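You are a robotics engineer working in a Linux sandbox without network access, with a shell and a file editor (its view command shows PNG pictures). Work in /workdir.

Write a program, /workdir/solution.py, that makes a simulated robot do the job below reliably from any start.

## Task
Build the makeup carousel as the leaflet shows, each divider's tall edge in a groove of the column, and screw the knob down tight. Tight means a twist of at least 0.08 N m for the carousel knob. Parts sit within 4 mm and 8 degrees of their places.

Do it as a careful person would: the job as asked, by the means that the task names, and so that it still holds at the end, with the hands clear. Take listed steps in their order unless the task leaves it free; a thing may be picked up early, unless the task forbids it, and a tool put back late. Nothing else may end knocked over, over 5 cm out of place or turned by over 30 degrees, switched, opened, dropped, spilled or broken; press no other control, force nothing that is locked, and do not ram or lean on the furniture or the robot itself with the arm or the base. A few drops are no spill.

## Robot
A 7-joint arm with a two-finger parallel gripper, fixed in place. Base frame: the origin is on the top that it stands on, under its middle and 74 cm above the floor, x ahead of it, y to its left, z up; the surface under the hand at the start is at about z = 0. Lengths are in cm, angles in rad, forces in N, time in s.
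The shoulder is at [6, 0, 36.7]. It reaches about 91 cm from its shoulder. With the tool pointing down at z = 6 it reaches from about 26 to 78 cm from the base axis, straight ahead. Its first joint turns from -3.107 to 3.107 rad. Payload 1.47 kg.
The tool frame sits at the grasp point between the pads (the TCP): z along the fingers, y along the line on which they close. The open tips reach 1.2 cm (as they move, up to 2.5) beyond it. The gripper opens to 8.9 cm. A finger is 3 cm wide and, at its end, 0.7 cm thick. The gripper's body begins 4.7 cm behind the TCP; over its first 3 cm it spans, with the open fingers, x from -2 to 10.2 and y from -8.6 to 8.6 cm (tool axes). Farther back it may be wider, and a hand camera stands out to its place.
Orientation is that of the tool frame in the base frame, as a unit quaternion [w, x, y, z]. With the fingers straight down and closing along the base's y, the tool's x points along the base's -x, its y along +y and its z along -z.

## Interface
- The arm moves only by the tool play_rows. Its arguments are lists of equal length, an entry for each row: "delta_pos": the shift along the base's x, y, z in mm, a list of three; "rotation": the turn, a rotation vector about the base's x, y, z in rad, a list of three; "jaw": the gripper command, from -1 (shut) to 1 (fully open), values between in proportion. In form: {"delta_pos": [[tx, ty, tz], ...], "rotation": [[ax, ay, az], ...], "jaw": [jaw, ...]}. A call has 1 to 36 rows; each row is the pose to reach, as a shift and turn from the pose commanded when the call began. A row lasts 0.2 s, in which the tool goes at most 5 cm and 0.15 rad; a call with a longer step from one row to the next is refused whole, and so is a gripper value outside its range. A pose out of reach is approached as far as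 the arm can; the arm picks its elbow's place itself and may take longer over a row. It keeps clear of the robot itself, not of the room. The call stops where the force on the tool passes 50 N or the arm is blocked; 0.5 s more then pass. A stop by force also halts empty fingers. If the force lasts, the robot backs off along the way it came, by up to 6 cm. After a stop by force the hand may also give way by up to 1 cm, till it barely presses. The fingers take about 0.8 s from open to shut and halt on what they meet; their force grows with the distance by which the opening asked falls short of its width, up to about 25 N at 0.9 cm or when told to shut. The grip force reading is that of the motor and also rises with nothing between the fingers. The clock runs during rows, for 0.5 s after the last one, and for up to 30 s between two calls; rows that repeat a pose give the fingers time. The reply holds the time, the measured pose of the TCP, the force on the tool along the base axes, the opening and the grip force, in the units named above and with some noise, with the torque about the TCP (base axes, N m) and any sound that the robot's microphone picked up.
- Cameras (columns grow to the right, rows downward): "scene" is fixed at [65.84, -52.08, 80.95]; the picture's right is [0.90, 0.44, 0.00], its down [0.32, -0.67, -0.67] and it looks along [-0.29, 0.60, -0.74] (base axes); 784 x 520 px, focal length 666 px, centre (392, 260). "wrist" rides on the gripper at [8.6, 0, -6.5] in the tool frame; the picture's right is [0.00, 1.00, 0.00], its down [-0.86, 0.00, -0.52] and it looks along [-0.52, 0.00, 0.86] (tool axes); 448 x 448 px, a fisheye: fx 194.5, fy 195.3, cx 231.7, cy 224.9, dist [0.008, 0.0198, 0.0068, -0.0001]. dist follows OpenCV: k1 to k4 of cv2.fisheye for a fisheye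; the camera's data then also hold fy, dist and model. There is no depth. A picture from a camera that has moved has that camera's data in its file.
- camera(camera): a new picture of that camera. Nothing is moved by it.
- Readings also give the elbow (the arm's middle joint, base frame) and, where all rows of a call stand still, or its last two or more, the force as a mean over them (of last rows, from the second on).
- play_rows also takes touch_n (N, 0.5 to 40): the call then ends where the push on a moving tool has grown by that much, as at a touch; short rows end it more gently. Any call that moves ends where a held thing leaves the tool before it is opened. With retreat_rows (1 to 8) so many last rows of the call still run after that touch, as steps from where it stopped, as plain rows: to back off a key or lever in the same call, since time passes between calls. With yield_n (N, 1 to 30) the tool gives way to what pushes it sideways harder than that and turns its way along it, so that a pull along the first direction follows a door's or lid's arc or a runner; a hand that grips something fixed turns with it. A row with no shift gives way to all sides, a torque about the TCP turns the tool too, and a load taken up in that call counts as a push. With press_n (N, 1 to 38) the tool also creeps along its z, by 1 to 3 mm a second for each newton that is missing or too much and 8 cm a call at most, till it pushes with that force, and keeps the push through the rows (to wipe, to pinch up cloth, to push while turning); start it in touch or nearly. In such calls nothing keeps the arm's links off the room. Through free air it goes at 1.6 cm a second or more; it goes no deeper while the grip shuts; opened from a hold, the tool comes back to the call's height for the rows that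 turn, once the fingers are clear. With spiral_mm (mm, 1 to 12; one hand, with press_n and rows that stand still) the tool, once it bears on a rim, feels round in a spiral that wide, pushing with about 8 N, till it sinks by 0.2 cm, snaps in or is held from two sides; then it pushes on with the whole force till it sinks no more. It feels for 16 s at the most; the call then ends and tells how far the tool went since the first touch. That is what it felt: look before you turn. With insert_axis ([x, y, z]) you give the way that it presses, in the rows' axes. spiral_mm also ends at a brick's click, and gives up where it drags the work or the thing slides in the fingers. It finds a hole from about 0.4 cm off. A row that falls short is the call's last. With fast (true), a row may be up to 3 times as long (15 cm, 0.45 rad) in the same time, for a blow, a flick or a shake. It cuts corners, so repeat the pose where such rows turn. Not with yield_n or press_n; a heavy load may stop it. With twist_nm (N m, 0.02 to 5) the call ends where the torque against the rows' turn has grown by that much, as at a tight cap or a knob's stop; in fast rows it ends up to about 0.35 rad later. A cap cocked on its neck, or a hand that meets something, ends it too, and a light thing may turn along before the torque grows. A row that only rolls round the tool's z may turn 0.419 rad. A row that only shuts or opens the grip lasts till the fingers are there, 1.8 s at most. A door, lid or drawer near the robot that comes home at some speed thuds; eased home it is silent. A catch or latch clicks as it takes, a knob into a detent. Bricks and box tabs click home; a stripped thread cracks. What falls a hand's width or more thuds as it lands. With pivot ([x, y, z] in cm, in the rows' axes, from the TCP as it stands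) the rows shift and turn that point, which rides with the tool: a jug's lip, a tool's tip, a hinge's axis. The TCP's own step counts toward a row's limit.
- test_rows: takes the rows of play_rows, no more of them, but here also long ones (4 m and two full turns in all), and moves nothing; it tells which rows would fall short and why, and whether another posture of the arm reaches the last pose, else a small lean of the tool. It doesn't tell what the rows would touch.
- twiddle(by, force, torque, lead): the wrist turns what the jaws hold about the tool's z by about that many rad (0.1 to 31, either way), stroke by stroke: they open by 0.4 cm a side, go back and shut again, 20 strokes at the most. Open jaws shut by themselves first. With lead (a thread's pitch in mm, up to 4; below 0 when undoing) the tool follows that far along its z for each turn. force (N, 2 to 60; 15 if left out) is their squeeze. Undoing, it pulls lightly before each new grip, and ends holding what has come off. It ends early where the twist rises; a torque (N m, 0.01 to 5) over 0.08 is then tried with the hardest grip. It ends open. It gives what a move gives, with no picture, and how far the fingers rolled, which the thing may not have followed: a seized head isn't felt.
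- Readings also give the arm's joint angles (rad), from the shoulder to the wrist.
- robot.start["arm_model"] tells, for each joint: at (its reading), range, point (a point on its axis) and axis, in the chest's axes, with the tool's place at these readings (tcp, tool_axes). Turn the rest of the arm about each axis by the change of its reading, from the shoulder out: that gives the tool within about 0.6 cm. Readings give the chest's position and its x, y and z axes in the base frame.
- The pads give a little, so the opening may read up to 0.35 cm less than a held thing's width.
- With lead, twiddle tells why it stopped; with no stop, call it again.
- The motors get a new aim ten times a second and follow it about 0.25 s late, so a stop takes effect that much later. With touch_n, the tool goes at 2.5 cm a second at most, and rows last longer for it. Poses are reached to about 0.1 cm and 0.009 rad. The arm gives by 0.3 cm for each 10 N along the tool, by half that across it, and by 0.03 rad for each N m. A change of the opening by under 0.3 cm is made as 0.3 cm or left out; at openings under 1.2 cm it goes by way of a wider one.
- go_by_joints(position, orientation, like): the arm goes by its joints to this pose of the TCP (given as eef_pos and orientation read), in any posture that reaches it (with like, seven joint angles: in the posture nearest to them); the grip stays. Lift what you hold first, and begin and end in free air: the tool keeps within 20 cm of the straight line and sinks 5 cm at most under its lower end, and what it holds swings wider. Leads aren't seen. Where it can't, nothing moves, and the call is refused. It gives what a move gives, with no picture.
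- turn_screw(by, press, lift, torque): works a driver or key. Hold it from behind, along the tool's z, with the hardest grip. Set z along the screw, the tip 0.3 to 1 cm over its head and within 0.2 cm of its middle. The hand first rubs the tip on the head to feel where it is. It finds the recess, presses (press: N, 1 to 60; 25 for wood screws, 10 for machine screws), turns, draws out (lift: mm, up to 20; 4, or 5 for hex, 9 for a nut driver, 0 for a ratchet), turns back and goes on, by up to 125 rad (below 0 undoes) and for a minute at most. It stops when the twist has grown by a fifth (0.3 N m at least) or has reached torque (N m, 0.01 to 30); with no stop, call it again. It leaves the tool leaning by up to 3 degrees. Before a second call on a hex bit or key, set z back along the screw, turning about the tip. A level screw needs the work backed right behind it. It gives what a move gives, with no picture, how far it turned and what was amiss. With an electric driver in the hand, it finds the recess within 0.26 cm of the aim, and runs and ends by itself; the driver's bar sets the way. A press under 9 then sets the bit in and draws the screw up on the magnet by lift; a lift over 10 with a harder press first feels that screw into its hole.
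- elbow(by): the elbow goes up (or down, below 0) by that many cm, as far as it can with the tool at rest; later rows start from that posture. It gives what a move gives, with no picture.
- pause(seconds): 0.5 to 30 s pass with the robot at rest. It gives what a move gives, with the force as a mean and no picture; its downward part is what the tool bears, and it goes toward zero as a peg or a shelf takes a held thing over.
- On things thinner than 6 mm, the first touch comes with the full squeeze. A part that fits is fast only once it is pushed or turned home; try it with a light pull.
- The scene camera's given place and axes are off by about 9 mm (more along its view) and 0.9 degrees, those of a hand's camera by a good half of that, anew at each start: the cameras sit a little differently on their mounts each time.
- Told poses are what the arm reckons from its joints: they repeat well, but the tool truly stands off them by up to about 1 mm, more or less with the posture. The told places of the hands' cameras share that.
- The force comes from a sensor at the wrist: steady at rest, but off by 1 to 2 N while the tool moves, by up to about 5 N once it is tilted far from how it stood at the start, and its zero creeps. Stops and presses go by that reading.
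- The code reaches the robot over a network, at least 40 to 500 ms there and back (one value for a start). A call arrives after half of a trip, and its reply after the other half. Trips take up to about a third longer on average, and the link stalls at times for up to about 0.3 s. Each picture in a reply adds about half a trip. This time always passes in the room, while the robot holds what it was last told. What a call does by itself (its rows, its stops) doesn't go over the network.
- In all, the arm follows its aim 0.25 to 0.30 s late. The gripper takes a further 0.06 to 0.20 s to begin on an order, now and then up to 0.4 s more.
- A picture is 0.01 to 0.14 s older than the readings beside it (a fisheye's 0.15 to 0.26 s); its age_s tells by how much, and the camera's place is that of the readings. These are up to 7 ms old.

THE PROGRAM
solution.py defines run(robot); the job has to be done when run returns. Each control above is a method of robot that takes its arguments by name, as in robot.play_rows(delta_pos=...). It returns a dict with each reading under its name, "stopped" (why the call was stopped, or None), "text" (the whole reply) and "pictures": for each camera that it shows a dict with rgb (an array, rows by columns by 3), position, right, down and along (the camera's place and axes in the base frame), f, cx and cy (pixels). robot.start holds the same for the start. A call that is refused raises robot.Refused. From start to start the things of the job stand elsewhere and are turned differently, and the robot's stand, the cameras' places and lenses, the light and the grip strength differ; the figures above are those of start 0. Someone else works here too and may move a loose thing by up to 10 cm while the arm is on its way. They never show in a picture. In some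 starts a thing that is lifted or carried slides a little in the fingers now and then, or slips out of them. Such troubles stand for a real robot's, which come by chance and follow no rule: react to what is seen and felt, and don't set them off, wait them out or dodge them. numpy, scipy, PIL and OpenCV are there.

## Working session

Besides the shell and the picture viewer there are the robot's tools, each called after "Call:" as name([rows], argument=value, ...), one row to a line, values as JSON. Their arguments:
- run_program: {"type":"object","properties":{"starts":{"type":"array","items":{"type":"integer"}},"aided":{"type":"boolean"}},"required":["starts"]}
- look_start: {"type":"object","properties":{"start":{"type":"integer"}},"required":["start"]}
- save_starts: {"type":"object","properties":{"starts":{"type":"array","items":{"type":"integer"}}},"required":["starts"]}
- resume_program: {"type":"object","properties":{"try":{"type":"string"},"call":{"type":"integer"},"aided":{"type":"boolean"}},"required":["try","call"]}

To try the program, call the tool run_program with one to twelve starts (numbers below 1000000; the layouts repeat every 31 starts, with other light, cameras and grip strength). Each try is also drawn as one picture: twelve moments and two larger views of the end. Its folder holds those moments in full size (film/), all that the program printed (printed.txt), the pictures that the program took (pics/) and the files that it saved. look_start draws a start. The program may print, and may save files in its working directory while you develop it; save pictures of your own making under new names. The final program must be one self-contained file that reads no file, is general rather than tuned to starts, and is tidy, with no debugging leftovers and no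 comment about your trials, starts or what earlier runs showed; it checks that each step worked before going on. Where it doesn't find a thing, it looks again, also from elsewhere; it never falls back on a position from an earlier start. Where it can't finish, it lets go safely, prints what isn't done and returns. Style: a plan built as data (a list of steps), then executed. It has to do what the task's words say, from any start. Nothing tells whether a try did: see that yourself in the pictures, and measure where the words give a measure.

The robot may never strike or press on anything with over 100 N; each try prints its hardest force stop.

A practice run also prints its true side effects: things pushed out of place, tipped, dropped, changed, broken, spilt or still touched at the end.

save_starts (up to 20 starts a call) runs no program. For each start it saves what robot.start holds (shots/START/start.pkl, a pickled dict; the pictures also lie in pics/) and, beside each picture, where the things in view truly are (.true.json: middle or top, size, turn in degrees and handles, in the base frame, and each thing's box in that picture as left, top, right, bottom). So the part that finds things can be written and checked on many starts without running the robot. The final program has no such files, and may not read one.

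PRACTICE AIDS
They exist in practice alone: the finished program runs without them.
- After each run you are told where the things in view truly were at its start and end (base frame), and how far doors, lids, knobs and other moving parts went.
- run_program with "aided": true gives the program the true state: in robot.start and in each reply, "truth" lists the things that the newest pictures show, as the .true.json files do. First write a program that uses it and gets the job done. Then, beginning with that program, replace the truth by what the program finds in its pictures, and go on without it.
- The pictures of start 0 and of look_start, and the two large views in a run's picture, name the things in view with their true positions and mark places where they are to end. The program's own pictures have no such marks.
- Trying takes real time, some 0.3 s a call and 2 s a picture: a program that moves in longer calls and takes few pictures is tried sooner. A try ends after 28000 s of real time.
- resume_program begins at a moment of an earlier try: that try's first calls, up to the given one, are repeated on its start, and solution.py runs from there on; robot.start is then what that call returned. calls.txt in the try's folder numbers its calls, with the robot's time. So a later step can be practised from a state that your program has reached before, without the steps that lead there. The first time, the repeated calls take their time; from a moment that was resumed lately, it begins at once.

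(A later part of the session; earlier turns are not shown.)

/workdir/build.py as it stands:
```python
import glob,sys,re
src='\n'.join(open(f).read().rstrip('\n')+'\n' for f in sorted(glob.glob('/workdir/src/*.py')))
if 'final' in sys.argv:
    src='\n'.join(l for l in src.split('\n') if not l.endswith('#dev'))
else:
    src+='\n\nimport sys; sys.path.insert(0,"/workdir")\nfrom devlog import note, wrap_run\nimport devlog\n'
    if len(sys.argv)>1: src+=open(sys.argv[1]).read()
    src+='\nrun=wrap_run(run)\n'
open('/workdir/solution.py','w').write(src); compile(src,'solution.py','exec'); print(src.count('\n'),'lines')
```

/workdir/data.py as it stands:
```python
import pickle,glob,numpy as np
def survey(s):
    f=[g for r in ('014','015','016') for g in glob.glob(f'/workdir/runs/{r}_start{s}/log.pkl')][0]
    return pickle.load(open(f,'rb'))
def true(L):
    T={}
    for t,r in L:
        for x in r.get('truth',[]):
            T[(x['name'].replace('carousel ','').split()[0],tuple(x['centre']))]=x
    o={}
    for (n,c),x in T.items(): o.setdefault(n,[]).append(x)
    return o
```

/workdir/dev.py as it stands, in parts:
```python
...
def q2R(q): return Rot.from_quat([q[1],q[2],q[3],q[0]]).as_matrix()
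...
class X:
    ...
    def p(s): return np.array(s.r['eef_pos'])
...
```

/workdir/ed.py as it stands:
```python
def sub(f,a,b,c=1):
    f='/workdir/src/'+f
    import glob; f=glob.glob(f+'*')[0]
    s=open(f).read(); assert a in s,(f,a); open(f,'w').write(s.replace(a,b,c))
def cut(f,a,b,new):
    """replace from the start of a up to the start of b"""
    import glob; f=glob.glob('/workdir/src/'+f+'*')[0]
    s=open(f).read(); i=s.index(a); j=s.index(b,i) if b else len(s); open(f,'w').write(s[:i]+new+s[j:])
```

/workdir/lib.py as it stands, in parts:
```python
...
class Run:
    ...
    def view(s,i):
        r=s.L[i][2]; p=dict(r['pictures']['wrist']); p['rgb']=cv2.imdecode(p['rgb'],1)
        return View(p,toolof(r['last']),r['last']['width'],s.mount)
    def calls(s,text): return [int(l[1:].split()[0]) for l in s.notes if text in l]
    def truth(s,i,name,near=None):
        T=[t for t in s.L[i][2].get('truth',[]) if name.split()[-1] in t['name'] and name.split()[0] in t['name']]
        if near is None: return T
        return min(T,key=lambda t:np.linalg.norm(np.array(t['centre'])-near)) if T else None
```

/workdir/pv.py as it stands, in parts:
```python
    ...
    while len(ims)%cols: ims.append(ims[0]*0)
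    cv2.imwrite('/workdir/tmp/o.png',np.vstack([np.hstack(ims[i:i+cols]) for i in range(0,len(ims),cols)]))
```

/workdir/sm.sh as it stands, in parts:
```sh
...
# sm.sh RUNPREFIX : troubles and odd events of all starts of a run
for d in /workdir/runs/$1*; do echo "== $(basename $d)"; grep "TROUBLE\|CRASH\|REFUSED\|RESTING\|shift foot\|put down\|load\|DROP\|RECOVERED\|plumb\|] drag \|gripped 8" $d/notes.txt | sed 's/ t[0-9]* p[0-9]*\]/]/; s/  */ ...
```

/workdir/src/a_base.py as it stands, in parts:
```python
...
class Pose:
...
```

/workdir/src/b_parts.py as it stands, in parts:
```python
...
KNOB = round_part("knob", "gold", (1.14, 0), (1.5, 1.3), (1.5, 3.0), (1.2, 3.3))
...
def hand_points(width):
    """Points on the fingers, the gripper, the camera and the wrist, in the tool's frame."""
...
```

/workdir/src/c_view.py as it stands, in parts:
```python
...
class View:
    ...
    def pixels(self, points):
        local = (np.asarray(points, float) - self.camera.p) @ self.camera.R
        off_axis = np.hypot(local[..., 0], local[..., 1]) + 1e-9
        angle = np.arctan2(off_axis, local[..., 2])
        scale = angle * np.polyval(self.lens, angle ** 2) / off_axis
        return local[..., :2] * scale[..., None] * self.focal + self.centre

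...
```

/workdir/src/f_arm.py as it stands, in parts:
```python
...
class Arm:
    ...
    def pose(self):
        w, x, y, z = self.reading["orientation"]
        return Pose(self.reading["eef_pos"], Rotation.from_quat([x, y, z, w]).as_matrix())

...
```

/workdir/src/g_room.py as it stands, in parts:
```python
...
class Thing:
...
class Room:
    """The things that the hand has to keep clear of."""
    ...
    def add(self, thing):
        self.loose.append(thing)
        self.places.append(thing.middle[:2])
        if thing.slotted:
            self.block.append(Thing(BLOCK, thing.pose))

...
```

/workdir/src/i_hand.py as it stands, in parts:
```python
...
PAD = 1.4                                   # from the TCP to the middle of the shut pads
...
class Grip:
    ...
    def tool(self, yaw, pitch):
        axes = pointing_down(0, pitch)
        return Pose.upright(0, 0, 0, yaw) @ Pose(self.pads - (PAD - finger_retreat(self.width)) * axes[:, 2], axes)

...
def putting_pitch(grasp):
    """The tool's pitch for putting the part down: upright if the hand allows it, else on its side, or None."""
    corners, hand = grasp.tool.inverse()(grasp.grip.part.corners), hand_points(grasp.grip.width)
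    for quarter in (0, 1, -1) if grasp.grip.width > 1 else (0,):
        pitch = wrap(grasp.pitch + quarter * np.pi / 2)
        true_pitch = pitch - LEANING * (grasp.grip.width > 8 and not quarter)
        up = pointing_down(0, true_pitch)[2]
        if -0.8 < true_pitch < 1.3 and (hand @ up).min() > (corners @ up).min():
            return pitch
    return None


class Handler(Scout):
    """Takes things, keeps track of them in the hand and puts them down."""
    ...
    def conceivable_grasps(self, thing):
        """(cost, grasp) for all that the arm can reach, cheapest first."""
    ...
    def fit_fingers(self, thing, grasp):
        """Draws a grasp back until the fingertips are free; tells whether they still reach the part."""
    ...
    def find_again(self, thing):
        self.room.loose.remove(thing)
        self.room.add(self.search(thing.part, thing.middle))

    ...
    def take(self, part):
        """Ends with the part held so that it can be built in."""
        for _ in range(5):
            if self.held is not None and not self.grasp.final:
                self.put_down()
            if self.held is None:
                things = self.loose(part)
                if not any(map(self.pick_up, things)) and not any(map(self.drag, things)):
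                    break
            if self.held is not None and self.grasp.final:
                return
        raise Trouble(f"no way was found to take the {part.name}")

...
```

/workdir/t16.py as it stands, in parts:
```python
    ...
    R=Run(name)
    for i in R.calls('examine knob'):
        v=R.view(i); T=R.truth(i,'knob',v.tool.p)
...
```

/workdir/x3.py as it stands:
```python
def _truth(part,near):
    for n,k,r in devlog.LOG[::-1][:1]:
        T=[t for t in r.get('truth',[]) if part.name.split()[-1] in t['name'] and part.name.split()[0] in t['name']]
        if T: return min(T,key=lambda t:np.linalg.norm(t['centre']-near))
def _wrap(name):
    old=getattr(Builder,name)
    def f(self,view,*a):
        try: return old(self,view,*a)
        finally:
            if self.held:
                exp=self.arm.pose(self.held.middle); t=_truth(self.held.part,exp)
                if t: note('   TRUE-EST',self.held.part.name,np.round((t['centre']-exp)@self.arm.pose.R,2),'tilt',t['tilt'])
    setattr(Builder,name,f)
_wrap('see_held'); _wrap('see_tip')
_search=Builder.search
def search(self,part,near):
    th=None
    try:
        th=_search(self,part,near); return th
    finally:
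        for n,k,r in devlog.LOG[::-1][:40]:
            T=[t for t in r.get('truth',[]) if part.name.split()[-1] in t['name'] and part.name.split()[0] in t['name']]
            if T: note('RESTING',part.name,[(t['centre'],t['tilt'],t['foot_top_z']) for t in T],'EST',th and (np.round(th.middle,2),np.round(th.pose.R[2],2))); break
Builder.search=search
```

Call:
run_program(starts=[7,12,19,23,29], aided=true)

```text
start 7: the program ran to its end; ended at 1655 s after 699 calls; force stops 0; side effects: none; picture: runs/038_start7/film.png
truly, at the start (base frame, cm): carousel foot middle [31.3, -19.5, 7.1], turned -158.0 degrees; large carousel dish middle [38.5, 10.4, 1.4], turned 129.0 degrees; grooved column middle [33.9, 29.3, 5.0], turned -139.0 degrees; carousel divider middle [48.1, -5.3, 5.4], turned -149.0 degrees; carousel divider middle [50.7, -9.6, 5.4], turned -149.0 degrees; carousel divider middle [53.3, -13.9, 5.4], turned -149.0 degrees; small carousel dish middle [75.6, -8.8, 1.2], turned 150.0 degrees; carousel knob middle [57.2, -27.6, 1.7], turned -72.0 degrees; slotted block middle [50.7, -9.6, 1.1], turned -59.0 degrees
truly, at the end (base frame, cm): carousel foot middle [31.3, -19.5, 7.1], turned -158.0 degrees; large carousel dish middle [38.5, 10.4, 1.4], turned 129.0 degrees; grooved column middle [33.9, 29.3, 5.0], turned -139.0 degrees; carousel divider middle [48.1, -5.3, 5.4], turned -149.0 degrees; carousel divider middle [50.7, -9.6, 5.4], turned -149.0 degrees; carousel divider middle [53.3, -13.9, 5.4], turned -149.0 degrees; small carousel dish middle [75.6, -8.8, 1.2], turned 150.0 degrees; carousel knob middle [58.2, -27.6, 1.7], turned -113.0 degrees; slotted block middle [50.7, -9.6, 1.1], turned -59.0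 degrees
hold 1: the knob lies the other way round
hold 1: the knob was no longer where it had been
recovered 1 2 tilt 0
recovered 2 0 tilt 0
recovered 3 0 tilt 0
hold 4: the knob lies the other way round
hold 4: the knob lies the other way round
hold 4: the knob lies the other way round
hold 4: the knob lies the other way round
hold 4: the knob lies the other way round
hold 4: the knob lies the other way round
hold 4: the knob lies the other way round
hold 4: the knob lies the other way round
hold 4: the knob lies the other way round
hold 4: the knob lies the other way round
hold 4: the knob lies the other way round
hold 4: the knob lies the other way round
hold 4: the knob lies the other way round
GAVE UP the knob lies the other way round

start 12: the program ran to its end; ended at 1575 s after 614 calls; force stops 0; side effects: none; picture: runs/038_start12/film.png
truly, at the start (base frame, cm): carousel foot middle [40.3, 2.4, 7.1], turned 140.0 degrees; large carousel dish middle [24.6, 24.4, 1.4], turned 164.0 degrees; grooved column middle [49.8, 10.6, 5.0], turned 7.0 degrees; carousel divider middle [42.5, -15.6, 5.4], turned -106.0 degrees; carousel divider middle [47.4, -17.0, 5.4], turned -106.0 degrees; carousel divider middle [52.2, -18.3, 5.4], turned -106.0 degrees; small carousel dish middle [58.4, -6.5, 1.2], turned -146.0 degrees; carousel knob middle [43.7, 18.6, 1.7], turned -107.0 degrees; slotted block middle [47.4, -17.0, 1.1], turned -16.0 degrees
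truly, at the end (base frame, cm): carousel foot middle [40.3, 2.4, 7.1], turned 140.0 degrees; large carousel dish middle [24.6, 24.4, 1.4], turned 164.0 degrees; grooved column middle [49.8, 10.6, 5.0], turned 7.0 degrees; carousel divider middle [42.5, -15.6, 5.4], turned -106.0 degrees; carousel divider middle [47.4, -17.0, 5.4], turned -106.0 degrees; carousel divider middle [52.2, -18.3, 5.4], turned -106.0 degrees; small carousel dish middle [58.4, -6.5, 1.2], turned -146.0 degrees; carousel knob middle [37.4, 15.3, 1.7], turned 35.0 degrees; leaflet middle [56.0, 28.6, 13.3], turned -44.0 degrees; slotted block middle [47.4, -17.0, 1.1], turned -16.0 degrees
recovered 1 0 tilt 0
hold 2: the knob lies the other way round
hold 2: the knob lies the other way round
hold 2: the knob lies the other way round
hold 2: the knob lies the other way round
hold 2: the knob lies the other way round
hold 2: the knob lies the other way round
hold 2: the knob lies the other way round
hold 2: the knob lies the other way round
hold 2: the knob lies the other way round
hold 2: the knob lies the other way round
hold 2: the knob lies the other way round
hold 2: the knob lies the other way round
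hold 2: the knob lies the other way round
GAVE UP the knob lies the other way round

start 19: the program ran to its end; ended at 3183 s after 1093 calls; force stops 1, the hardest at 50 N; side effects: none; picture: runs/038_start19/film.png
truly, at the start (base frame, cm): carousel foot middle [58.4, -0.9, 7.1], turned 46.0 degrees; large carousel dish middle [29.4, 7.8, 1.4], turned 157.0 degrees; grooved column middle [42.2, 22.5, 5.0], turned 125.0 degrees; carousel divider middle [45.7, -21.7, 5.4], turned -109.0 degrees; carousel divider middle [50.4, -23.4, 5.4], turned -109.0 degrees; carousel divider middle [55.1, -25.0, 5.4], turned -109.0 degrees; small carousel dish middle [69.1, -16.2, 1.2], turned 40.0 degrees; carousel knob middle [43.1, -4.1, 1.7], turned 149.0 degrees; slotted block middle [50.4, -23.4, 1.1], turned -19.0 degrees
truly, at the end (base frame, cm): 
hold 1: the knob lies the other way round
hold 1: the knob lies the other way round
hold 1: the knob lies the other way round
hold 1: the knob lies the other way round
hold 1: no way was found to take the knob
hold 1: the knob lies the other way round
hold 1: the knob lies the other way round
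hold 1: the knob lies the other way round
hold 1: no way was found to take the knob
hold 1: no way was found to take the knob
hold 1: the knob lies the other way round
hold 1: no way was found to take the knob
hold 1: the knob lies the other way round
GAVE UP the knob lies the other way round

start 23: the program ran to its end; ended at 1207 s after 456 calls; force stops 0; side effects: none; picture: runs/038_start23/film.png
truly, at the start (base frame, cm): carousel foot middle [56.2, 1.6, 7.1], turned 50.0 degrees; large carousel dish middle [37.2, 14.3, 1.4], turned 135.0 degrees; grooved column middle [44.3, 34.5, 5.0], turned -111.0 degrees; carousel divider middle [55.7, -23.6, 5.4], turned -114.0 degrees; carousel divider middle [60.2, -25.6, 5.4], turned -114.0 degrees; carousel divider middle [64.8, -27.7, 5.4], turned -114.0 degrees; small carousel dish middle [39.7, -9.5, 1.2], turned -32.0 degrees; carousel knob middle [47.3, 24.1, 1.7], turned 42.0 degrees; slotted block middle [60.2, -25.6, 1.1], turned -24.0 degrees; leaflet middle [72.5, 21.2, 13.3], turned -45.0 degrees
truly, at the end (base frame, cm): carousel foot middle [56.2, 1.6, 7.1], turned 50.0 degrees; large carousel dish middle [35.1, 20.3, 1.4], turned 131.0 degrees; grooved column middle [44.3, 34.5, 5.0], turned -111.0 degrees; carousel divider middle [55.7, -23.6, 5.4], turned -114.0 degrees; carousel divider middle [60.2, -25.6, 5.4], turned -114.0 degrees; carousel divider middle [64.8, -27.7, 5.4], turned -114.0 degrees; small carousel dish middle [39.7, -9.5, 1.2], turned -32.0 degrees; carousel knob middle [40.9, 25.4, 2.1], turned -148.0 degrees; leaflet middle [72.5, 21.2, 13.3], turned -45.0 degrees
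hold 1: the knob lies the other way round
hold 1: the knob lies the other way round
hold 1: the knob was no longer where it had been
hold 1: the knob was no longer where it had been
hold 1: the fingers did not close on the knob
hold 1: the knob lies the other way round
hold 1: the knob lies the other way round
hold 1: the knob lies the other way round
hold 1: the knob lies the other way round
hold 1: the knob lies the other way round
hold 1: the knob lies the other way round
hold 1: the knob lies the other way round
hold 1: the knob lies the other way round
GAVE UP the knob lies the other way round

start 29: the program ran to its end; ended at 1084 s after 449 calls; force stops 0; side effects: none; picture: runs/038_start29/film.png
truly, at the start (base frame, cm): carousel foot middle [42.4, 25.3, 7.1], turned 132.0 degrees; large carousel dish middle [30.8, 0.5, 1.4], turned -163.0 degrees; grooved column middle [28.0, 32.0, 5.0], turned -32.0 degrees; carousel divider middle [62.2, 29.9, 5.4], turned -48.0 degrees; carousel divider middle [65.9, 33.2, 5.4], turned -48.0 degrees; carousel divider middle [69.6, 36.5, 5.4], turned -48.0 degrees; small carousel dish middle [54.8, 46.7, 1.2], turned 4.0 degrees; carousel knob middle [20.8, 26.4, 1.7], turned -115.0 degrees; leaflet middle [20.9, 47.7, 13.3], turned 49.0 degrees
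truly, at the end (base frame, cm): carousel foot middle [42.4, 25.3, 7.1], turned 132.0 degrees; large carousel dish middle [30.8, 0.5, 1.4], turned -163.0 degrees; grooved column middle [28.0, 32.0, 5.0], turned -32.0 degrees; carousel divider middle [62.2, 29.9, 5.4], turned -48.0 degrees; carousel divider middle [65.9, 33.2, 5.4], turned -48.0 degrees; carousel divider middle [69.6, 36.5, 5.4], turned -48.0 degrees; small carousel dish middle [54.8, 46.7, 1.2], turned 4.0 degrees; carousel knob middle [14.2, 23.5, 1.5], turned -41.0 degrees; leaflet middle [20.9, 47.7, 13.3], turned 48.0 degrees; slotted block middle [65.9, 33.2, 1.1], turned 42.0 degrees
recovered 1 0 tilt 0
hold 2: no way was found to take the knob
hold 2: no way was found to take the knob
hold 2: no way was found to take the knob
hold 2: no way was found to take the knob
hold 2: no way was found to take the knob
hold 2: no way was found to take the knob
hold 2: no way was found to take the knob
hold 2: no way was found to take the knob
hold 2: no way was found to take the knob
hold 2: no way was found to take the knob
hold 2: no way was found to take the knob
hold 2: no way was found to take the knob
hold 2: no way was found to take the knob
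GAVE UP no way was found to take the knob
```

```bash
cd /workdir; for s in 12 7; do echo == $s; grep -E "RESTING|put down|gripped|DROP|RECOVERED|TROUBLE|grasp" runs/038_start$s/notes.txt | sed 's/np.float64//g; s/array//g' | cut -c1-170 | awk '/RECOVERED 1/||f{f=1;print}' | head -34; done
```

```text
== 12
[110 t245 p24] RECOVERED 1
[115 t267 p24] DROP at [-2.7  2.7 -0. ] 17.1
[138 t311 p30] RESTING knob [([35.7, 32.6, 1.7], 180, [0.0, 3.3])] EST (([35.53, 32.62,  1.65]), ([0., 0., 1.]))
[138 t311 p30] grasp knob -2.3 (0, 0, 2.3) 0.47 True False twist -0.03
[144 t330 p31] TROUBLE the knob lies the other way round
[146 t332 p31] grasp knob -inf
[175 t422 p37] RESTING knob [([38.9, 26.7, 1.7], 180, [0.0, 3.3])] EST (([38.76, 26.66,  1.65]), ([-0., -0.,  1.]))
[175 t422 p37] grasp knob 0.6 (0, 0, 2.3) 0.0 True False twist -2.85
[180 t442 p38] TROUBLE the knob lies the other way round
[188 t460 p39] grasp knob -inf
[214 t534 p45] RESTING knob [([41.2, 17.0, 1.7], 180, [0.0, 3.3])] EST (([41.05, 16.99,  1.65]), ([-0., -0.,  1.]))
[214 t534 p45] grasp knob 2.59 (0, 0, 2.3) 0.0 True False twist 2.05
[219 t551 p46] TROUBLE the knob lies the other way round
[221 t553 p46] grasp knob -inf
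[246 t616 p52] RESTING knob [([40.1, 21.7, 1.7], 180, [0.0, 3.3])] EST (([39.95, 21.71,  1.65]), ([-0.,  0.,  1.]))
[246 t616 p52] grasp knob 2.43 (0, 0, 2.3) 0.0 True False twist 2.8
[250 t624 p53] TROUBLE the knob lies the other way round
[258 t642 p54] grasp knob -inf
[284 t714 p60] RESTING knob [([42.2, 17.3, 1.7], 180, [0.0, 3.3])] EST (([42.08, 17.28,  1.65]), ([ 0., -0.,  1.]))
[284 t714 p60] grasp knob 2.25 (0, 0, 2.3) 0.0 True False twist 1.64
[289 t730 p61] TROUBLE the knob lies the other way round
[291 t732 p61] grasp knob -inf
[316 t804 p67] RESTING knob [([42.2, 17.3, 1.6], 180, [0.0, 3.3])] EST (([42.14, 17.15,  1.65]), ([ 0.,  0., -1.]))
[316 t804 p67] grasp knob -inf
[341 t871 p73] RESTING knob [([40.3, 21.5, 1.6], 180, [0.0, 3.3])] EST (([40.19, 21.54,  1.65]), ([ 0., -0.,  1.]))
[341 t871 p73] grasp knob 2.49 (0, 0, 2.3) 0.0 True False twist 2.83
[346 t889 p74] TROUBLE the knob lies the other way round
[354 t907 p75] grasp knob -inf
[379 t976 p81] RESTING knob [([42.5, 17.3, 1.6], 180, [0.0, 3.3])] EST (([42.32, 17.19,  1.65]), ([-0., -0.,  1.]))
[379 t976 p81] grasp knob -1.89 (0, 0, 2.3) 0.0 False False twist 2.03
[383 t982 p82] TROUBLE the knob lies the other way round
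[385 t984 p82] grasp knob -inf
[411 t1060 p88] RESTING knob [([37.7, 16.1, 1.7], 180, [0.0, 3.3])] EST (([37.56, 16.06,  1.65]), ([-0.,  0.,  1.]))
[411 t1060 p88] grasp knob 2.46 (0, 0, 2.3) 0.0 True False twist 2.05
== 7
[147 t307 p34] RECOVERED 1
[150 t313 p34] DROP at [-0.3  0.1 -0. ] 15.9
[173 t361 p40] RESTING knob [([39.5, -13.4, 1.5], 77, [-0.6, 3.5])] EST (([ 39.36, -13.34,   1.57]), ([-0.53,  0.84,  0.12]))
[173 t361 p40] grasp knob -5.24 (0, 0, 2.3) 1.26 False False twist -1.41
[186 t397 p42] gripped 3.04 [ 0.03 -0.02 -0.04]
[191 t427 p42] put down [ 52.95 -28.21  -0.08] [-0.002  0.004  1.   ]
[194 t431 p42] grasp knob 2.91 (0, 0, 2.3) 0.0 True False twist 0.04
[204 t452 p44] gripped 2.92 [ 0.01  0.03 -0.06]
[207 t455 p45] RECOVERED 2
[210 t460 p45] DROP at [ 0.7 -1.2 -0. ] 16.9
[233 t506 p51] RESTING knob [([63.5, -37.0, 1.5], 77, [-0.8, 3.7])] EST (([ 63.56, -37.  ,   1.58]), ([-0.58,  0.8 ,  0.13]))
[233 t506 p51] grasp knob -2.93 (0, 0, 2.3) 1.1 False False twist 2.73
[244 t536 p53] gripped 2.96 [ 0.    0.05 -0.02]
[249 t562 p53] put down [ 52.37 -28.58   0.14] [ 0.003 -0.002  1.   ]
[252 t567 p53] grasp knob 2.91 (0, 0, 2.3) 0.0 True False twist 0.05
[262 t588 p55] gripped 2.92 [-0.07  0.04 -0.01]
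[265 t590 p56] RECOVERED 3
[268 t595 p56] DROP at [0.1 0.1 0. ] 14.8
[291 t641 p62] RESTING knob [([50.0, -28.7, 1.8], 177, [0.0, 3.6])] EST (([ 49.68, -28.73,   1.65]), ([0., 0., 1.]))
[291 t641 p62] grasp knob 2.91 (0, 0, 2.3) 0.0 True False twist 0.09
[295 t652 p63] TROUBLE the knob lies the other way round
[297 t654 p63] grasp knob -inf
[322 t719 p69] RESTING knob [([54.5, -28.8, 1.6], 180, [0.0, 3.3])] EST (([ 54.46, -28.71,   1.65]), ([0., 0., 1.]))
[322 t719 p69] grasp knob 2.83 (0, 0, 2.3) 0.0 True False twist -0.95
[327 t732 p70] TROUBLE the knob lies the other way round
[334 t745 p71] grasp knob -inf
[359 t812 p77] RESTING knob [([59.5, -28.9, 1.6], 180, [0.0, 3.3])] EST (([ 59.48, -28.77,   1.65]), ([0., 0., 1.]))
[359 t812 p77] grasp knob 2.75 (0, 0, 2.3) 0.0 True False twist 1.35
[364 t826 p78] TROUBLE the knob lies the other way round
[366 t828 p78] grasp knob -inf
[391 t889 p84] RESTING knob [([62.5, -25.1, 1.7], 180, [0.0, 3.3])] EST (([ 62.55, -24.96,   1.65]), ([0., 0., 1.]))
[391 t889 p84] grasp knob 2.82 (0, 0, 2.3) 0.0 True False twist -0.12
[395 t899 p85] TROUBLE the knob lies the other way round
[400 t906 p86] grasp knob -inf
```

```bash
cd /workdir && cat > t.tmp.py <<'E'
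from lib import *
import glob,os,sys
ims=[]
for name in sys.argv[1:]:
    R=Run(name)
    for i in R.calls('examine knob')[:14]:
        v=R.view(i); T=R.truth(i,'knob',v.tool.p)
        if not T: continue
        c=np.round(v.pixels(np.array(T['centre']))).astype(int)
        if c.min()<25 or c.max()>420: continue
        im=cv2.resize(v.rgb[c[1]-24:c[1]+24,c[0]-24:c[0]+24].astype(np.uint8)[...,::-1],(120,120),interpolation=cv2.INTER_CUBIC)
        rev=i in R.calls('other way round')
        cv2.putText(im,f"{name[-2:]}:{i} t{T['tilt']}"+' R'*rev,(2,12),0,.4,(255,255,255)); ims.append(im)
    while len(ims)%7: ims.append(ims[0]*0)
cv2.imwrite('tmp/o.png',np.vstack([np.hstack(ims[i:i+7]) for i in range(0,len(ims),7)]))
E
python t.tmp.py 038_start12 038_start19 038_start23
```

```text
(no output)
```

View /workdir/tmp/o.png

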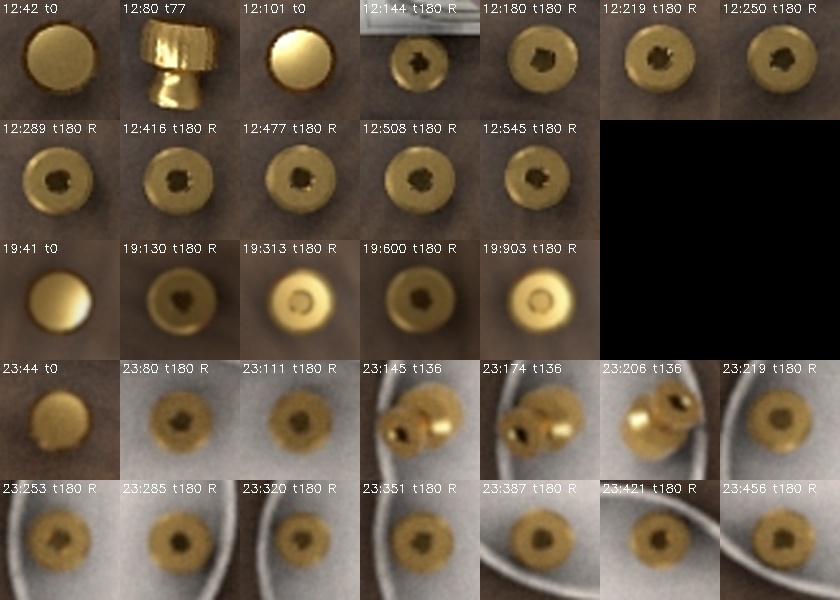

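```bash
cd /workdir && cat > t17.py <<'E'
from lib import *
H=Handler.__new__(Handler); H.room=Room(); H.misses=0; H.random=np.random.default_rng(0)
th=Thing(KNOB,Pose([45,0,3.3],np.diag([1.,-1,-1]))); H.room.add(th)
seen=set()
for cost,g in H.conceivable_grasps(th):
    k=(g.grip.pads,round(g.pitch,2))
    if k in seen: continue
    seen.add(k)
    t0=(th.pose@g.tool).p[2]; ok=H.fit_fingers(th,g); tool=th.pose@g.tool
    hand=hand_points(g.grip.opening)
    print(k,round(cost,2),ok,round(tool.p[2]-t0,2),putting_pitch(g),round(tool(hand)[:,2].min(),2),np.round(g.tool([0,0,PAD]),2))
E
python t17.py
```

```text
((0, 0, 2.3), np.float64(-3.14)) 4.0 True 0.15 None 0.21 [ 0.  -0.   2.2]
((0, 0, 2.3), np.float64(-2.98)) 4.47 True 0.35 None 0.18 [ 0.01 -0.    2.  ]
((0, 0, 2.3), np.float64(2.98)) 4.47 True 0.35 None 0.18 [-0.01  0.    2.  ]
((0, 0, 2.3), np.float64(-2.83)) 4.94 True 0.55 None 0.19 [ 0.01 -0.    1.79]
((0, 0, 2.3), np.float64(2.83)) 4.94 True 0.55 None 0.19 [-0.01  0.    1.79]
((0, 0, 2.3), np.float64(-2.67)) 5.41 True 0.7 None 0.18 [ 0.02 -0.    1.64]
((0, 0, 2.3), np.float64(2.67)) 5.41 True 0.7 None 0.18 [-0.02  0.    1.64]
((0, 0, 2.3), np.float64(-2.51)) 5.88 True 0.85 None 0.2 [ 0.03 -0.    1.49]
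((0, 0, 2.3), np.float64(2.51)) 5.88 True 0.85 None 0.18 [-0.03  0.    1.49]
((0, 0, 2.3), np.float64(2.36)) 6.36 True 0.9 None -1.88 [-0.03  0.    1.43]
((0, 0, 2.3), np.float64(-2.36)) 6.4 True 0.9 None 0.17 [ 0.03 -0.01  1.43]
((0, 0, 2.3), np.float64(2.2)) 6.83 True 0.95 None -3.85 [-0.04  0.    1.38]
((0, 0, 2.3), np.float64(-2.2)) 6.87 True 0.95 None 0.18 [ 0.03 -0.02  1.38]
```

```bash
cd /workdir && python - <<'E'
from ed import *
sub('i_',"(hand @ up).min() > (corners @ up).min():","(hand @ up).min() > (corners @ up).min() - 0.35 * abs(quarter):")
sub('i_',"""not any(map(self.drag, things)):
                    break""","""not any(map(self.drag, things)):
                    self.find_again(things[0])
                    break""")
E
python t17.py | cut -c1-110; grep -n -i -E "force|leant" runs/038_start19/notes.txt | cut -c1-220 | head; grep -l leant runs/03[678]*/notes.txt
```

```text
((0, 0, 2.3), np.float64(-3.14)) 4.0 True 0.15 None 0.21 [ 0.  -0.   2.2]
((0, 0, 2.3), np.float64(-2.98)) 4.47 True 0.35 None 0.18 [ 0.01 -0.    2.  ]
((0, 0, 2.3), np.float64(2.98)) 4.47 True 0.35 None 0.18 [-0.01  0.    2.  ]
((0, 0, 2.3), np.float64(-2.83)) 4.94 True 0.55 None 0.19 [ 0.01 -0.    1.79]
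((0, 0, 2.3), np.float64(2.83)) 4.94 True 0.55 None 0.19 [-0.01  0.    1.79]
((0, 0, 2.3), np.float64(-2.67)) 5.41 True 0.7 None 0.18 [ 0.02 -0.    1.64]
((0, 0, 2.3), np.float64(2.67)) 5.41 True 0.7 1.0995574287564276 0.18 [-0.02  0.    1.64]
((0, 0, 2.3), np.float64(-2.51)) 5.88 True 0.85 None 0.2 [ 0.03 -0.    1.49]
((0, 0, 2.3), np.float64(2.51)) 5.88 True 0.85 0.9424777960769379 0.18 [-0.03  0.    1.49]
((0, 0, 2.3), np.float64(2.36)) 6.36 True 0.9 0.7853981633974483 -1.88 [-0.03  0.    1.43]
((0, 0, 2.3), np.float64(-2.36)) 6.4 True 0.9 None 0.17 [ 0.03 -0.01  1.43]
((0, 0, 2.3), np.float64(2.2)) 6.83 True 0.95 0.6283185307179586 -3.85 [-0.04  0.    1.38]
((0, 0, 2.3), np.float64(-2.2)) 6.87 True 0.95 -0.6283185307179586 0.18 [ 0.03 -0.02  1.38]
278:[1012 t2951 p230]    << play_rows stops so far: 1, the hardest at 50 N | stopped in row 4: the force on the tool passed its limit at 50 N (the readings are from after the stop); the commanded pose is now the measured
```

```bash
cd /workdir && sed -n 262,284p runs/038_start19/notes.txt | cut -c1-200; python - <<'E'
from lib import *
R=Run('038_start19')
for i in range(1004,1015):
    n,k,r=R.L[i]; print(i,n,len(k.get('jaw',[])),{a:b for a,b in k.items() if a not in('jaw','delta_pos','rotation')},np.round(r['eef_pos'],1) if 'eef_pos' in r else r['last']['eef_pos'],r.get('wrist_force'),np.round(q2R(r['orientation'])[:,2],2) if 'orientation' in r else '')
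E
```

```text
[955 t2779 p218] grasp knob -inf
[955 t2779 p218] drags [([3.0, 4.0], (10.5)), ([2.0, 5.0], (10.4)), ([4.0, 3.0], (9.9))]
[955 t2779 p218] drag [3.1 3.9 0. ] [ 30.7 -17.3   6.1] [ 0.  0. -1.]
[971 t2830 p221] matches [(np.float32(0.95), [33.6, -13.8, 0.9], (1.0)), (np.float32(0.95), [33.7, -13.8, 1.8], (-1.0)), (np.float32(0.95), [33.7, -13.8, 1.8], (-1.0))]
[972 t2834 p221] straighten 10.1
[982 t2855 p224] matches [(np.float32(0.93), [33.7, -13.8, 1.7], (-1.0)), (np.float32(0.93), [33.7, -13.8, 1.7], (-1.0)), (np.float32(0.93), [33.7, -13.8, 1.7], (-1.0))]
[982 t2855 p224] RESTING knob [([33.7, -13.8, 1.7], 180, [0.0, 3.3])] EST (array([ 33.67, -13.8 ,   1.65]), array([ 0.,  0., -1.]))
[982 t2855 p224] grasp knob -inf
[982 t2855 p224] drags [([-3.0, -4.0], (10.3)), ([-2.0, -5.0], (10.1)), ([-1.0, -5.0], (10.0))]
[982 t2855 p224] drag [-3.1 -3.9  0. ] [ 33.7 -13.8   6.1] [ 0.  0. -1.]
[998 t2905 p227] matches [(np.float32(0.88), [30.6, -17.6, 1.0], (1.0)), (np.float32(0.88), [30.7, -17.6, 1.8], (-1.0)), (np.float32(0.88), [30.7, -17.6, 1.8], (-1.0))]
[1007 t2926 p230] matches [(np.float32(0.94), [30.8, -17.6, 1.8], (-1.0)), (np.float32(0.94), [30.8, -17.6, 1.8], (-1.0)), (np.float32(0.94), [30.8, -17.6, 1.8], (-1.0))]
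[1007 t2926 p230] RESTING knob [([30.8, -17.7, 1.7], 180, [0.0, 3.3])] EST (array([ 30.78, -17.62,   1.65]), array([ 0.,  0., -1.]))
[1007 t2926 p230] grasp knob -inf
[1007 t2926 p230] drags [([3.0, 4.0], (10.5)), ([2.0, 5.0], (10.5)), ([1.0, 5.0], (9.8))]
[1007 t2926 p230] drag [3.1 3.9 0. ] [ 30.8 -17.6   6.1] [ 0.  0. -1.]
[1012 t2951 p230]    << play_rows stops so far: 1, the hardest at 50 N | stopped in row 4: the force on the tool passed its limit at 50 N (the readings are from after the stop); the commanded pose is 
[1013 t2954 p230]    << play_rows stops so far: 1, the hardest at 50 N
[1014 t2956 p230]    << play_rows stops so far: 1, the hardest at 50 N
[1015 t2964 p230]    << play_rows stops so far: 1, the hardest at 50 N
[1016 t2965 p230]    << play_rows stops so far: 1, the hardest at 50 N
[1018 t2972 p231]    << play_rows stops so far: 1, the hardest at 50 N
[1019 t2973 p231]    << play_rows stops so far: 1, the hardest at 50 N
1004 camera 0 {'camera': 'wrist'} [36.95, -22.09, 22.46] None 
1005 play_rows 27 {} [ 30.  -21.4  22.5] [-0.5, -0.8, 0.3] [ 0.  0. -1.]
1006 play_rows 1 {} [ 30.  -21.4  22.5] [-0.6, -0.7, 0.3] [ 0.  0. -1.]
1007 camera 0 {'camera': 'wrist'} [30.05, -21.44, 22.48] None 
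1008 play_rows 1 {} [ 30.  -21.4  22.5] [-0.5, -0.7, 0.2] [ 0.  0. -1.]
1009 play_rows 29 {} [ 30.8 -17.7  18.3] [-0.7, -0.7, 0.3] [-0.   -0.01 -1.  ]
1010 play_rows 22 {'touch_n': 5} [ 30.8 -17.6   7.5] [-0.7, -0.7, 0.3] [-0. -0. -1.]
1011 play_rows 20 {'touch_n': 3} [ 30.8 -17.7   5.7] [-1.0, -0.5, 0.8] [-0. -0. -1.]
1012 play_rows 11 {'press_n': 5, 'touch_n': 15, 'insert_axis': [0, 0, -1]} [ 31.  -17.4   5.8] [-0.2, -0.4, 1.7] [-0. -0. -1.]
1013 play_rows 11 {} [ 31.  -17.4  18.4] [-0.7, -0.6, 0.3] [-0.   -0.01 -1.  ]
1014 play_rows 1 {} [ 31.  -17.4  18.4] [-0.8, -0.7, 0.3] [-0.   -0.01 -1.  ]
```

```bash
cd /workdir && echo '{"step":6,"n":5,"skip":1,"off":[0.15,0.5,2],"tilt":0.05,"seed":2}' > tmp/job.json; python build.py x4.py
```

```text
1968 lines
```

Call:
run_program(starts=[7,12,19,23], aided=true)

```text
start 7: the program ran to its end; ended at 1268 s after 573 calls; force stops 0; side effects: none; picture: runs/039_start7/film.png
truly, at the start (base frame, cm): carousel foot middle [31.3, -19.5, 7.1], turned -158.0 degrees; large carousel dish middle [38.5, 10.4, 1.4], turned 129.0 degrees; grooved column middle [33.9, 29.3, 5.0], turned -139.0 degrees; carousel divider middle [48.1, -5.3, 5.4], turned -149.0 degrees; carousel divider middle [50.7, -9.6, 5.4], turned -149.0 degrees; carousel divider middle [53.3, -13.9, 5.4], turned -149.0 degrees; small carousel dish middle [75.6, -8.8, 1.2], turned 150.0 degrees; carousel knob middle [57.2, -27.6, 1.7], turned -72.0 degrees; slotted block middle [50.7, -9.6, 1.1], turned -59.0 degrees
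truly, at the end (base frame, cm): carousel foot middle [31.3, -19.5, 7.1], turned -158.0 degrees; large carousel dish middle [38.5, 10.4, 1.4], turned 129.0 degrees; grooved column middle [33.9, 29.3, 5.0], turned -139.0 degrees; carousel divider middle [48.1, -5.3, 5.4], turned -149.0 degrees; carousel divider middle [50.7, -9.6, 5.4], turned -149.0 degrees; carousel divider middle [53.3, -13.9, 5.4], turned -149.0 degrees; small carousel dish middle [75.6, -8.8, 1.2], turned 150.0 degrees; carousel knob middle [58.5, -11.7, 1.5], turned 174.0 degrees; slotted block middle [50.7, -9.6, 1.1], turned -59.0 degrees; leaflet middle [69.5, 24.1, 13.3], turned -45.0 degrees
recovered 1 0 tilt 0
hold 2: the knob lies the other way round
recovered 2 1 tilt 0
hold 3: the knob was no longer where it had been
hold 3: the knob was no longer where it had been
hold 3: the knob was no longer where it had been
hold 3: the knob was no longer where it had been
hold 3: the knob was no longer where it had been
hold 3: the knob was no longer where it had been
hold 3: no way was found to take the knob
hold 3: no way was found to take the knob
hold 3: no way was found to take the knob
hold 3: no way was found to take the knob
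hold 3: no way was found to take the knob
hold 3: no way was found to take the knob
hold 3: no way was found to take the knob
GAVE UP no way was found to take the knob

start 12: the program ran to its end; ended at 3414 s after 1320 calls; force stops 0; side effects: none; picture: runs/039_start12/film.png
truly, at the start (base frame, cm): carousel foot middle [40.3, 2.4, 7.1], turned 140.0 degrees; large carousel dish middle [24.6, 24.4, 1.4], turned 164.0 degrees; grooved column middle [49.8, 10.6, 5.0], turned 7.0 degrees; carousel divider middle [42.5, -15.6, 5.4], turned -106.0 degrees; carousel divider middle [47.4, -17.0, 5.4], turned -106.0 degrees; carousel divider middle [52.2, -18.3, 5.4], turned -106.0 degrees; small carousel dish middle [58.4, -6.5, 1.2], turned -146.0 degrees; carousel knob middle [43.7, 18.6, 1.7], turned -107.0 degrees; slotted block middle [47.4, -17.0, 1.1], turned -16.0 degrees
truly, at the end (base frame, cm): carousel foot middle [40.3, 2.4, 7.1], turned 140.0 degrees; large carousel dish middle [24.6, 24.4, 1.4], turned 164.0 degrees; grooved column middle [49.8, 10.6, 5.0], turned 7.0 degrees; carousel divider middle [42.5, -15.6, 5.4], turned -106.0 degrees; carousel divider middle [47.4, -17.0, 5.4], turned -106.0 degrees; carousel divider middle [52.2, -18.3, 5.4], turned -106.0 degrees; small carousel dish middle [58.4, -6.5, 1.2], turned -146.0 degrees; carousel knob middle [52.7, 14.1, 1.7], turned 6.0 degrees; leaflet middle [56.0, 28.6, 13.3], turned -44.0 degrees; slotted block middle [47.4, -17.0, 1.1], turned -16.0 degrees
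hold 1: the knob lies the other way round
hold 1: the knob lies the other way round
hold 1: the knob lies the other way round
hold 1: the knob was no longer where it had been
recovered 1 4 tilt 0
hold 2: the knob lies the other way round
hold 2: it slipped out of the fingers
recovered 2 2 tilt 0
hold 3: the knob lies the other way round
hold 3: the knob lies the other way round
hold 3: the knob lies the other way round
recovered 3 3 tilt 0
hold 4: the knob lies the other way round
hold 4: the knob lies the other way round
recovered 4 2 tilt 0
hold 5: the arm was stopped on its way (stopped in row 3: the arm was blocked (arm near the robot's body); the commanded pose is now the measured one)
hold 5: no way was found to take the knob
hold 5: no way was found to take the knob
hold 5: no way was found to take the knob
hold 5: no way was found to take the knob
hold 5: no way was found to take the knob
hold 5: no way was found to take the knob
hold 5: no way was found to take the knob
hold 5: no way was found to take the knob
hold 5: no way was found to take the knob
hold 5: no way was found to take the knob
hold 5: no way was found to take the knob
hold 5: no way was found to take the knob
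GAVE UP no way was found to take the knob

start 19: the program ran to its end; ended at 1125 s after 438 calls; force stops 0; side effects: mc knob is still touched; picture: runs/039_start19/film.png
truly, at the start (base frame, cm): carousel foot middle [58.4, -0.9, 7.1], turned 46.0 degrees; large carousel dish middle [29.4, 7.8, 1.4], turned 157.0 degrees; grooved column middle [42.2, 22.5, 5.0], turned 125.0 degrees; carousel divider middle [45.7, -21.7, 5.4], turned -109.0 degrees; carousel divider middle [50.4, -23.4, 5.4], turned -109.0 degrees; carousel divider middle [55.1, -25.0, 5.4], turned -109.0 degrees; small carousel dish middle [69.1, -16.2, 1.2], turned 40.0 degrees; carousel knob middle [43.1, -4.1, 1.7], turned 149.0 degrees; slotted block middle [50.4, -23.4, 1.1], turned -19.0 degrees
truly, at the end (base frame, cm): carousel foot middle [58.4, -0.9, 7.1], turned 46.0 degrees; large carousel dish middle [29.3, 7.9, 1.4], turned 157.0 degrees; grooved column middle [42.2, 22.5, 5.0], turned 125.0 degrees; carousel divider middle [45.7, -21.7, 5.4], turned -109.0 degrees; carousel divider middle [50.4, -23.4, 5.4], turned -109.0 degrees; carousel divider middle [55.1, -25.0, 5.4], turned -109.0 degrees; small carousel dish middle [69.7, -17.0, 1.2], turned 40.0 degrees; carousel knob middle [33.4, -13.3, 3.8], turned -108.0 degrees; slotted block middle [50.4, -23.4, 1.1], turned -19.0 degrees
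recovered 1 0 tilt 0
recovered 2 0 tilt 0
recovered 3 0 tilt 0
recovered 4 0 tilt 0
hold 5: the knob lies the other way round
recovered 5 1 tilt 0

start 23: the program ran to its end; ended at 1429 s after 564 calls; force stops 0; side effects: none; picture: runs/039_start23/film.png
truly, at the start (base frame, cm): carousel foot middle [56.2, 1.6, 7.1], turned 50.0 degrees; large carousel dish middle [37.2, 14.3, 1.4], turned 135.0 degrees; grooved column middle [44.3, 34.5, 5.0], turned -111.0 degrees; carousel divider middle [55.7, -23.6, 5.4], turned -114.0 degrees; carousel divider middle [60.2, -25.6, 5.4], turned -114.0 degrees; carousel divider middle [64.8, -27.7, 5.4], turned -114.0 degrees; small carousel dish middle [39.7, -9.5, 1.2], turned -32.0 degrees; carousel knob middle [47.3, 24.1, 1.7], turned 42.0 degrees; slotted block middle [60.2, -25.6, 1.1], turned -24.0 degrees; leaflet middle [72.5, 21.2, 13.3], turned -45.0 degrees
truly, at the end (base frame, cm): carousel foot middle [56.2, 1.6, 7.1], turned 50.0 degrees; large carousel dish middle [36.2, 15.3, 1.4], turned 127.0 degrees; grooved column middle [44.3, 34.5, 5.0], turned -111.0 degrees; carousel divider middle [55.7, -23.6, 5.4], turned -114.0 degrees; carousel divider middle [60.2, -25.6, 5.4], turned -114.0 degrees; carousel divider middle [64.8, -27.7, 5.4], turned -114.0 degrees; small carousel dish middle [39.7, -9.5, 1.2], turned -32.0 degrees; carousel knob middle [43.6, 18.1, 2.1], turned -66.0 degrees; leaflet middle [72.5, 21.2, 13.3], turned -45.0 degrees; slotted block middle [60.2, -25.6, 1.1], turned -24.0 degrees
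hold 1: the knob lies the other way round
recovered 1 1 tilt 0
hold 2: it slipped out of the fingers
hold 2: the knob lies the other way round
hold 2: it slipped out of the fingers
hold 2: the knob lies the other way round
hold 2: the knob lies the other way round
hold 2: the knob lies the other way round
recovered 2 6 tilt 0
hold 3: the knob lies the other way round
hold 3: the knob was no longer where it had been
hold 3: the knob lies the other way round
hold 3: the knob lies the other way round
hold 3: the knob was no longer where it had been
hold 3: the knob lies the other way round
hold 3: the fingers did not close on the knob
hold 3: the knob lies the other way round
hold 3: the knob lies the other way round
hold 3: the fingers did not close on the knob
hold 3: the fingers met something on the way to the knob
hold 3: the knob was no longer where it had been
hold 3: the knob lies the other way round
GAVE UP the knob lies the other way round
```

```bash
cd /workdir; cat > kn.sh <<'E'
#!/bin/bash
# kn.sh RUN from to
grep -E "RESTING|put down|gripped|DROP|RECOVERED|TROUBLE|grasp|drag \[|blocked|thud" runs/$1/notes.txt | sed 's/np.float64//g; s/array//g; s/  */ /g' | awk -v a=$2 -v b=$3 '{n=substr($1,2)+0; if(n>=a&&n<=b)print}' | cut -c1-${4:-160}
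E
chmod +x kn.sh; ./kn.sh 039_start12 40 330; echo; ./kn.sh 039_start12 0 2000 | grep -B8 -A5 "blocked" | head -24
```

```text
[49 t105 p13] gripped 2.95 [ 0.03 0.1 -0.02]
[52 t110 p13] DROP at [-0.6 -0.3 0. ] 16.9
[53 t112 p13] << play_rows heard: thud
[75 t157 p19] RESTING knob [([42.9, 18.3, 18.6], 4, [16.8, 20.3])] EST (([35.3 , 18.96, 1.65]), ([-0., -0., 1.]))
[75 t157 p19] grasp knob 0.76 (0, 0, 2.3) 0.0 True False twist -0.99
[79 t167 p20] TROUBLE the knob lies the other way round
[81 t170 p20] grasp knob -11.75 (0, 0, 2.3) 2.67 False False twist 2.03
[92 t202 p22] gripped 2.95 [0.01 0.08 0.02]
[97 t229 p22] put down [ 32.23 -14.29 1.88] [-0.78 -0.626 0.002]
[100 t234 p22] grasp knob -6.39 (0, 0, 2.3) 1.1 False False twist 1.11
[106 t250 p23] TROUBLE the knob lies the other way round
[114 t267 p24] grasp knob -3.7 (0, 0, 2.3) 1.1 False False twist -1.9
[119 t280 p25] TROUBLE the knob lies the other way round
[121 t282 p25] grasp knob -6.24 (0, 0, 2.3) 1.1 False False twist 1.13
[134 t317 p27] gripped 3.04 [ 0.03 0.03 -0.01]
[138 t338 p27] put down [ 33.9 -12.92 -0.06] [-0.001 -0.008 1. ]
[141 t342 p27] grasp knob 2.2 (0, 0, 2.3) 0.0 True False twist -2.68
[169 t408 p35] RESTING knob [([39.0, -9.5, 1.7], 0, [0.0, 3.3])] EST (([38.94, -9.44, 1.65]), ([0., 0., 1.]))
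[169 t408 p35] TROUBLE the knob was no longer where it had been
[176 t423 p36] grasp knob 0.11 (0, 0, 2.3) 0.0 True False twist 2.79
[187 t450 p38] gripped 2.95 [0.03 0.05 0.01]
[190 t452 p39] RECOVERED 1
[194 t469 p39] DROP at [-2.7 2.7 -0. ] 17.2
[195 t471 p39] << play_rows heard: thud
[217 t516 p45] RESTING knob [([48.1, 18.0, 1.7], 180, [0.0, 3.3])] EST (([47.93, 18.01, 1.65]), ([-0., -0., 1.]))
[217 t516 p45] grasp knob -5.56 (0, 0, 2.3) 0.16 False False twist -2.53
[221 t526 p46] TROUBLE the knob lies the other way round
[223 t528 p46] grasp knob -11.98 (0, 0, 2.3) -2.2 False False twist -0.46
[235 t558 p48] gripped 3.0 [-0.03 -0.06 0.02]
[240 t584 p48] put down [ 31.14 -16.73 1.79] [-0.901 0.434 0. ]
[243 t589 p48] grasp knob -4.85 (0, 0, 2.3) 1.1 False False twist 1.88
[256 t623 p50] gripped 2.95 [-0.03 0. 0.02]
[258 t628 p50] << play_rows heard: thud | stopped in row 8: the held thing left the tool; the commanded pose is now the measured one
[258 t628 p50] TROUBLE it slipped out of the fingers
[280 t671 p56] RESTING knob [([31.3, -19.1, 1.5], 77, [-0.8, 3.7])] EST (([ 31.18, -19.07, 1.49]), ([-0.26, -0.97, 0. ]))
[280 t671 p56] grasp knob -3.33 (0, 0, 2.3) 1.1 False False twist -1.06
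[291 t700 p58] gripped 3.0 [-0.02 0.01 0.04]
[296 t727 p58] put down [ 2.979e+01 -1.933e+01 -1.000e-02] [-0.002 -0. 1. ]
[299 t732 p58] grasp knob 2.73 (0, 0, 2.3) 0.0 True False twist -1.32
[312 t763 p60] gripped 2.95 [ 0.1 0.03 -0.01]
[315 t766 p61] RECOVERED 2
[319 t777 p61] DROP at [-0.6 1.3 0. ] 17.1
[320 t778 p61] << play_rows heard: thud

[625 t1533 p118] grasp knob -inf
[625 t1533 p118] drag [-9.7 2.2 0. ] [50.2 15.8 6.5] [ 0.55 -0.46 -0.7 ]
[652 t1611 p124] RESTING knob [([51.8, 14.8, 1.7], 180, [0.0, 3.3])] EST (([51.59, 14.71, 1.65]), ([-0., -0., 1.]))
[652 t1611 p124] grasp knob -inf
[652 t1611 p124] drag [-9.7 2.2 0. ] [50.2 15.8 6.5] [ 0.55 -0.46 -0.7 ]
[677 t1685 p130] RESTING knob [([51.8, 14.8, 1.7], 180, [0.0, 3.3])] EST (([51.63, 14.69, 1.65]), ([-0., -0., 1.]))
[677 t1685 p130] grasp knob -inf
[677 t1685 p130] drag [-9.7 2.2 0. ] [50.3 15.8 6.5] [ 0.55 -0.46 -0.7 ]
[685 t1718 p130] << play_rows stops so far: 1 | stopped in row 3: the arm was blocked (arm near the robot's body); the commanded pose is now the measured one
[685 t1718 p130] RESTING knob [([51.8, 14.8, 1.7], 180, [0.0, 3.3])] EST None
[685 t1718 p130] TROUBLE the arm was stopped on its way (stopped in row 3: the arm was blocked (arm near the robot's body); the commanded pose is now the measur
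[707 t1765 p136] RESTING knob [([51.8, 14.8, 1.7], 180, [0.0, 3.3])] EST (([51.95, 14.59, 1.65]), ([-0., -0., 1.]))
[707 t1765 p136] grasp knob -inf
[707 t1765 p136] drag [-9.7 2.2 0. ] [50.6 15.7 6.5] [ 0.55 -0.46 -0.7 ]
[735 t1844 p142] RESTING knob [([52.0, 14.7, 1.7], 180, [0.0, 3.3])] EST (([51.88, 14.58, 1.65]), ([-0., -0., 1.]))
[735 t1844 p142] grasp knob -inf
--
[896 t2312 p179] grasp knob -inf
[896 t2312 p179] drag [-9.7 2.2 0. ] [50.6 15.7 6.5] [ 0.55 -0.46 -0.7 ]
[923 t2391 p185] RESTING knob [([52.2, 14.6, 1.7], 180, [0.0, 3.3])] EST (([51.97, 14.55, 1.65]), ([-0., -0., 1.]))
[923 t2391 p185] grasp knob -inf
[923 t2391 p185] drag [-9.7 2.2 0. ] [50.6 15.7 6.5] [ 0.55 -0.46 -0.7 ]
[948 t2466 p191] RESTING knob [([52.2, 14.6, 1.7], 180, [0.0, 3.3])] EST (([52.02, 14.5 , 1.65]), ([-0., 0., 1.]))
[948 t2466 p191] grasp knob -inf
```

```bash
cd /workdir && python build.py final && grep -n -E "note\(|#dev|devlog|open\(|truth|start [0-9]|import " solution.py; python -m pyflakes solution.py 2>/dev/null | head; awk '{ if (length($0)>m) m=length($0) } END {print "longest",m}' solution.py; cp solution.py final_v1.py
```

```text
1887 lines
7:import contextlib
8:import copy
9:import itertools
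10:from dataclasses import dataclass
12:import cv2
13:import numpy as np
14:from scipy import ndimage
15:from scipy.optimize import least_squares
16:from scipy.spatial import ConvexHull
17:from scipy.spatial.transform import Rotation
longest 131
```

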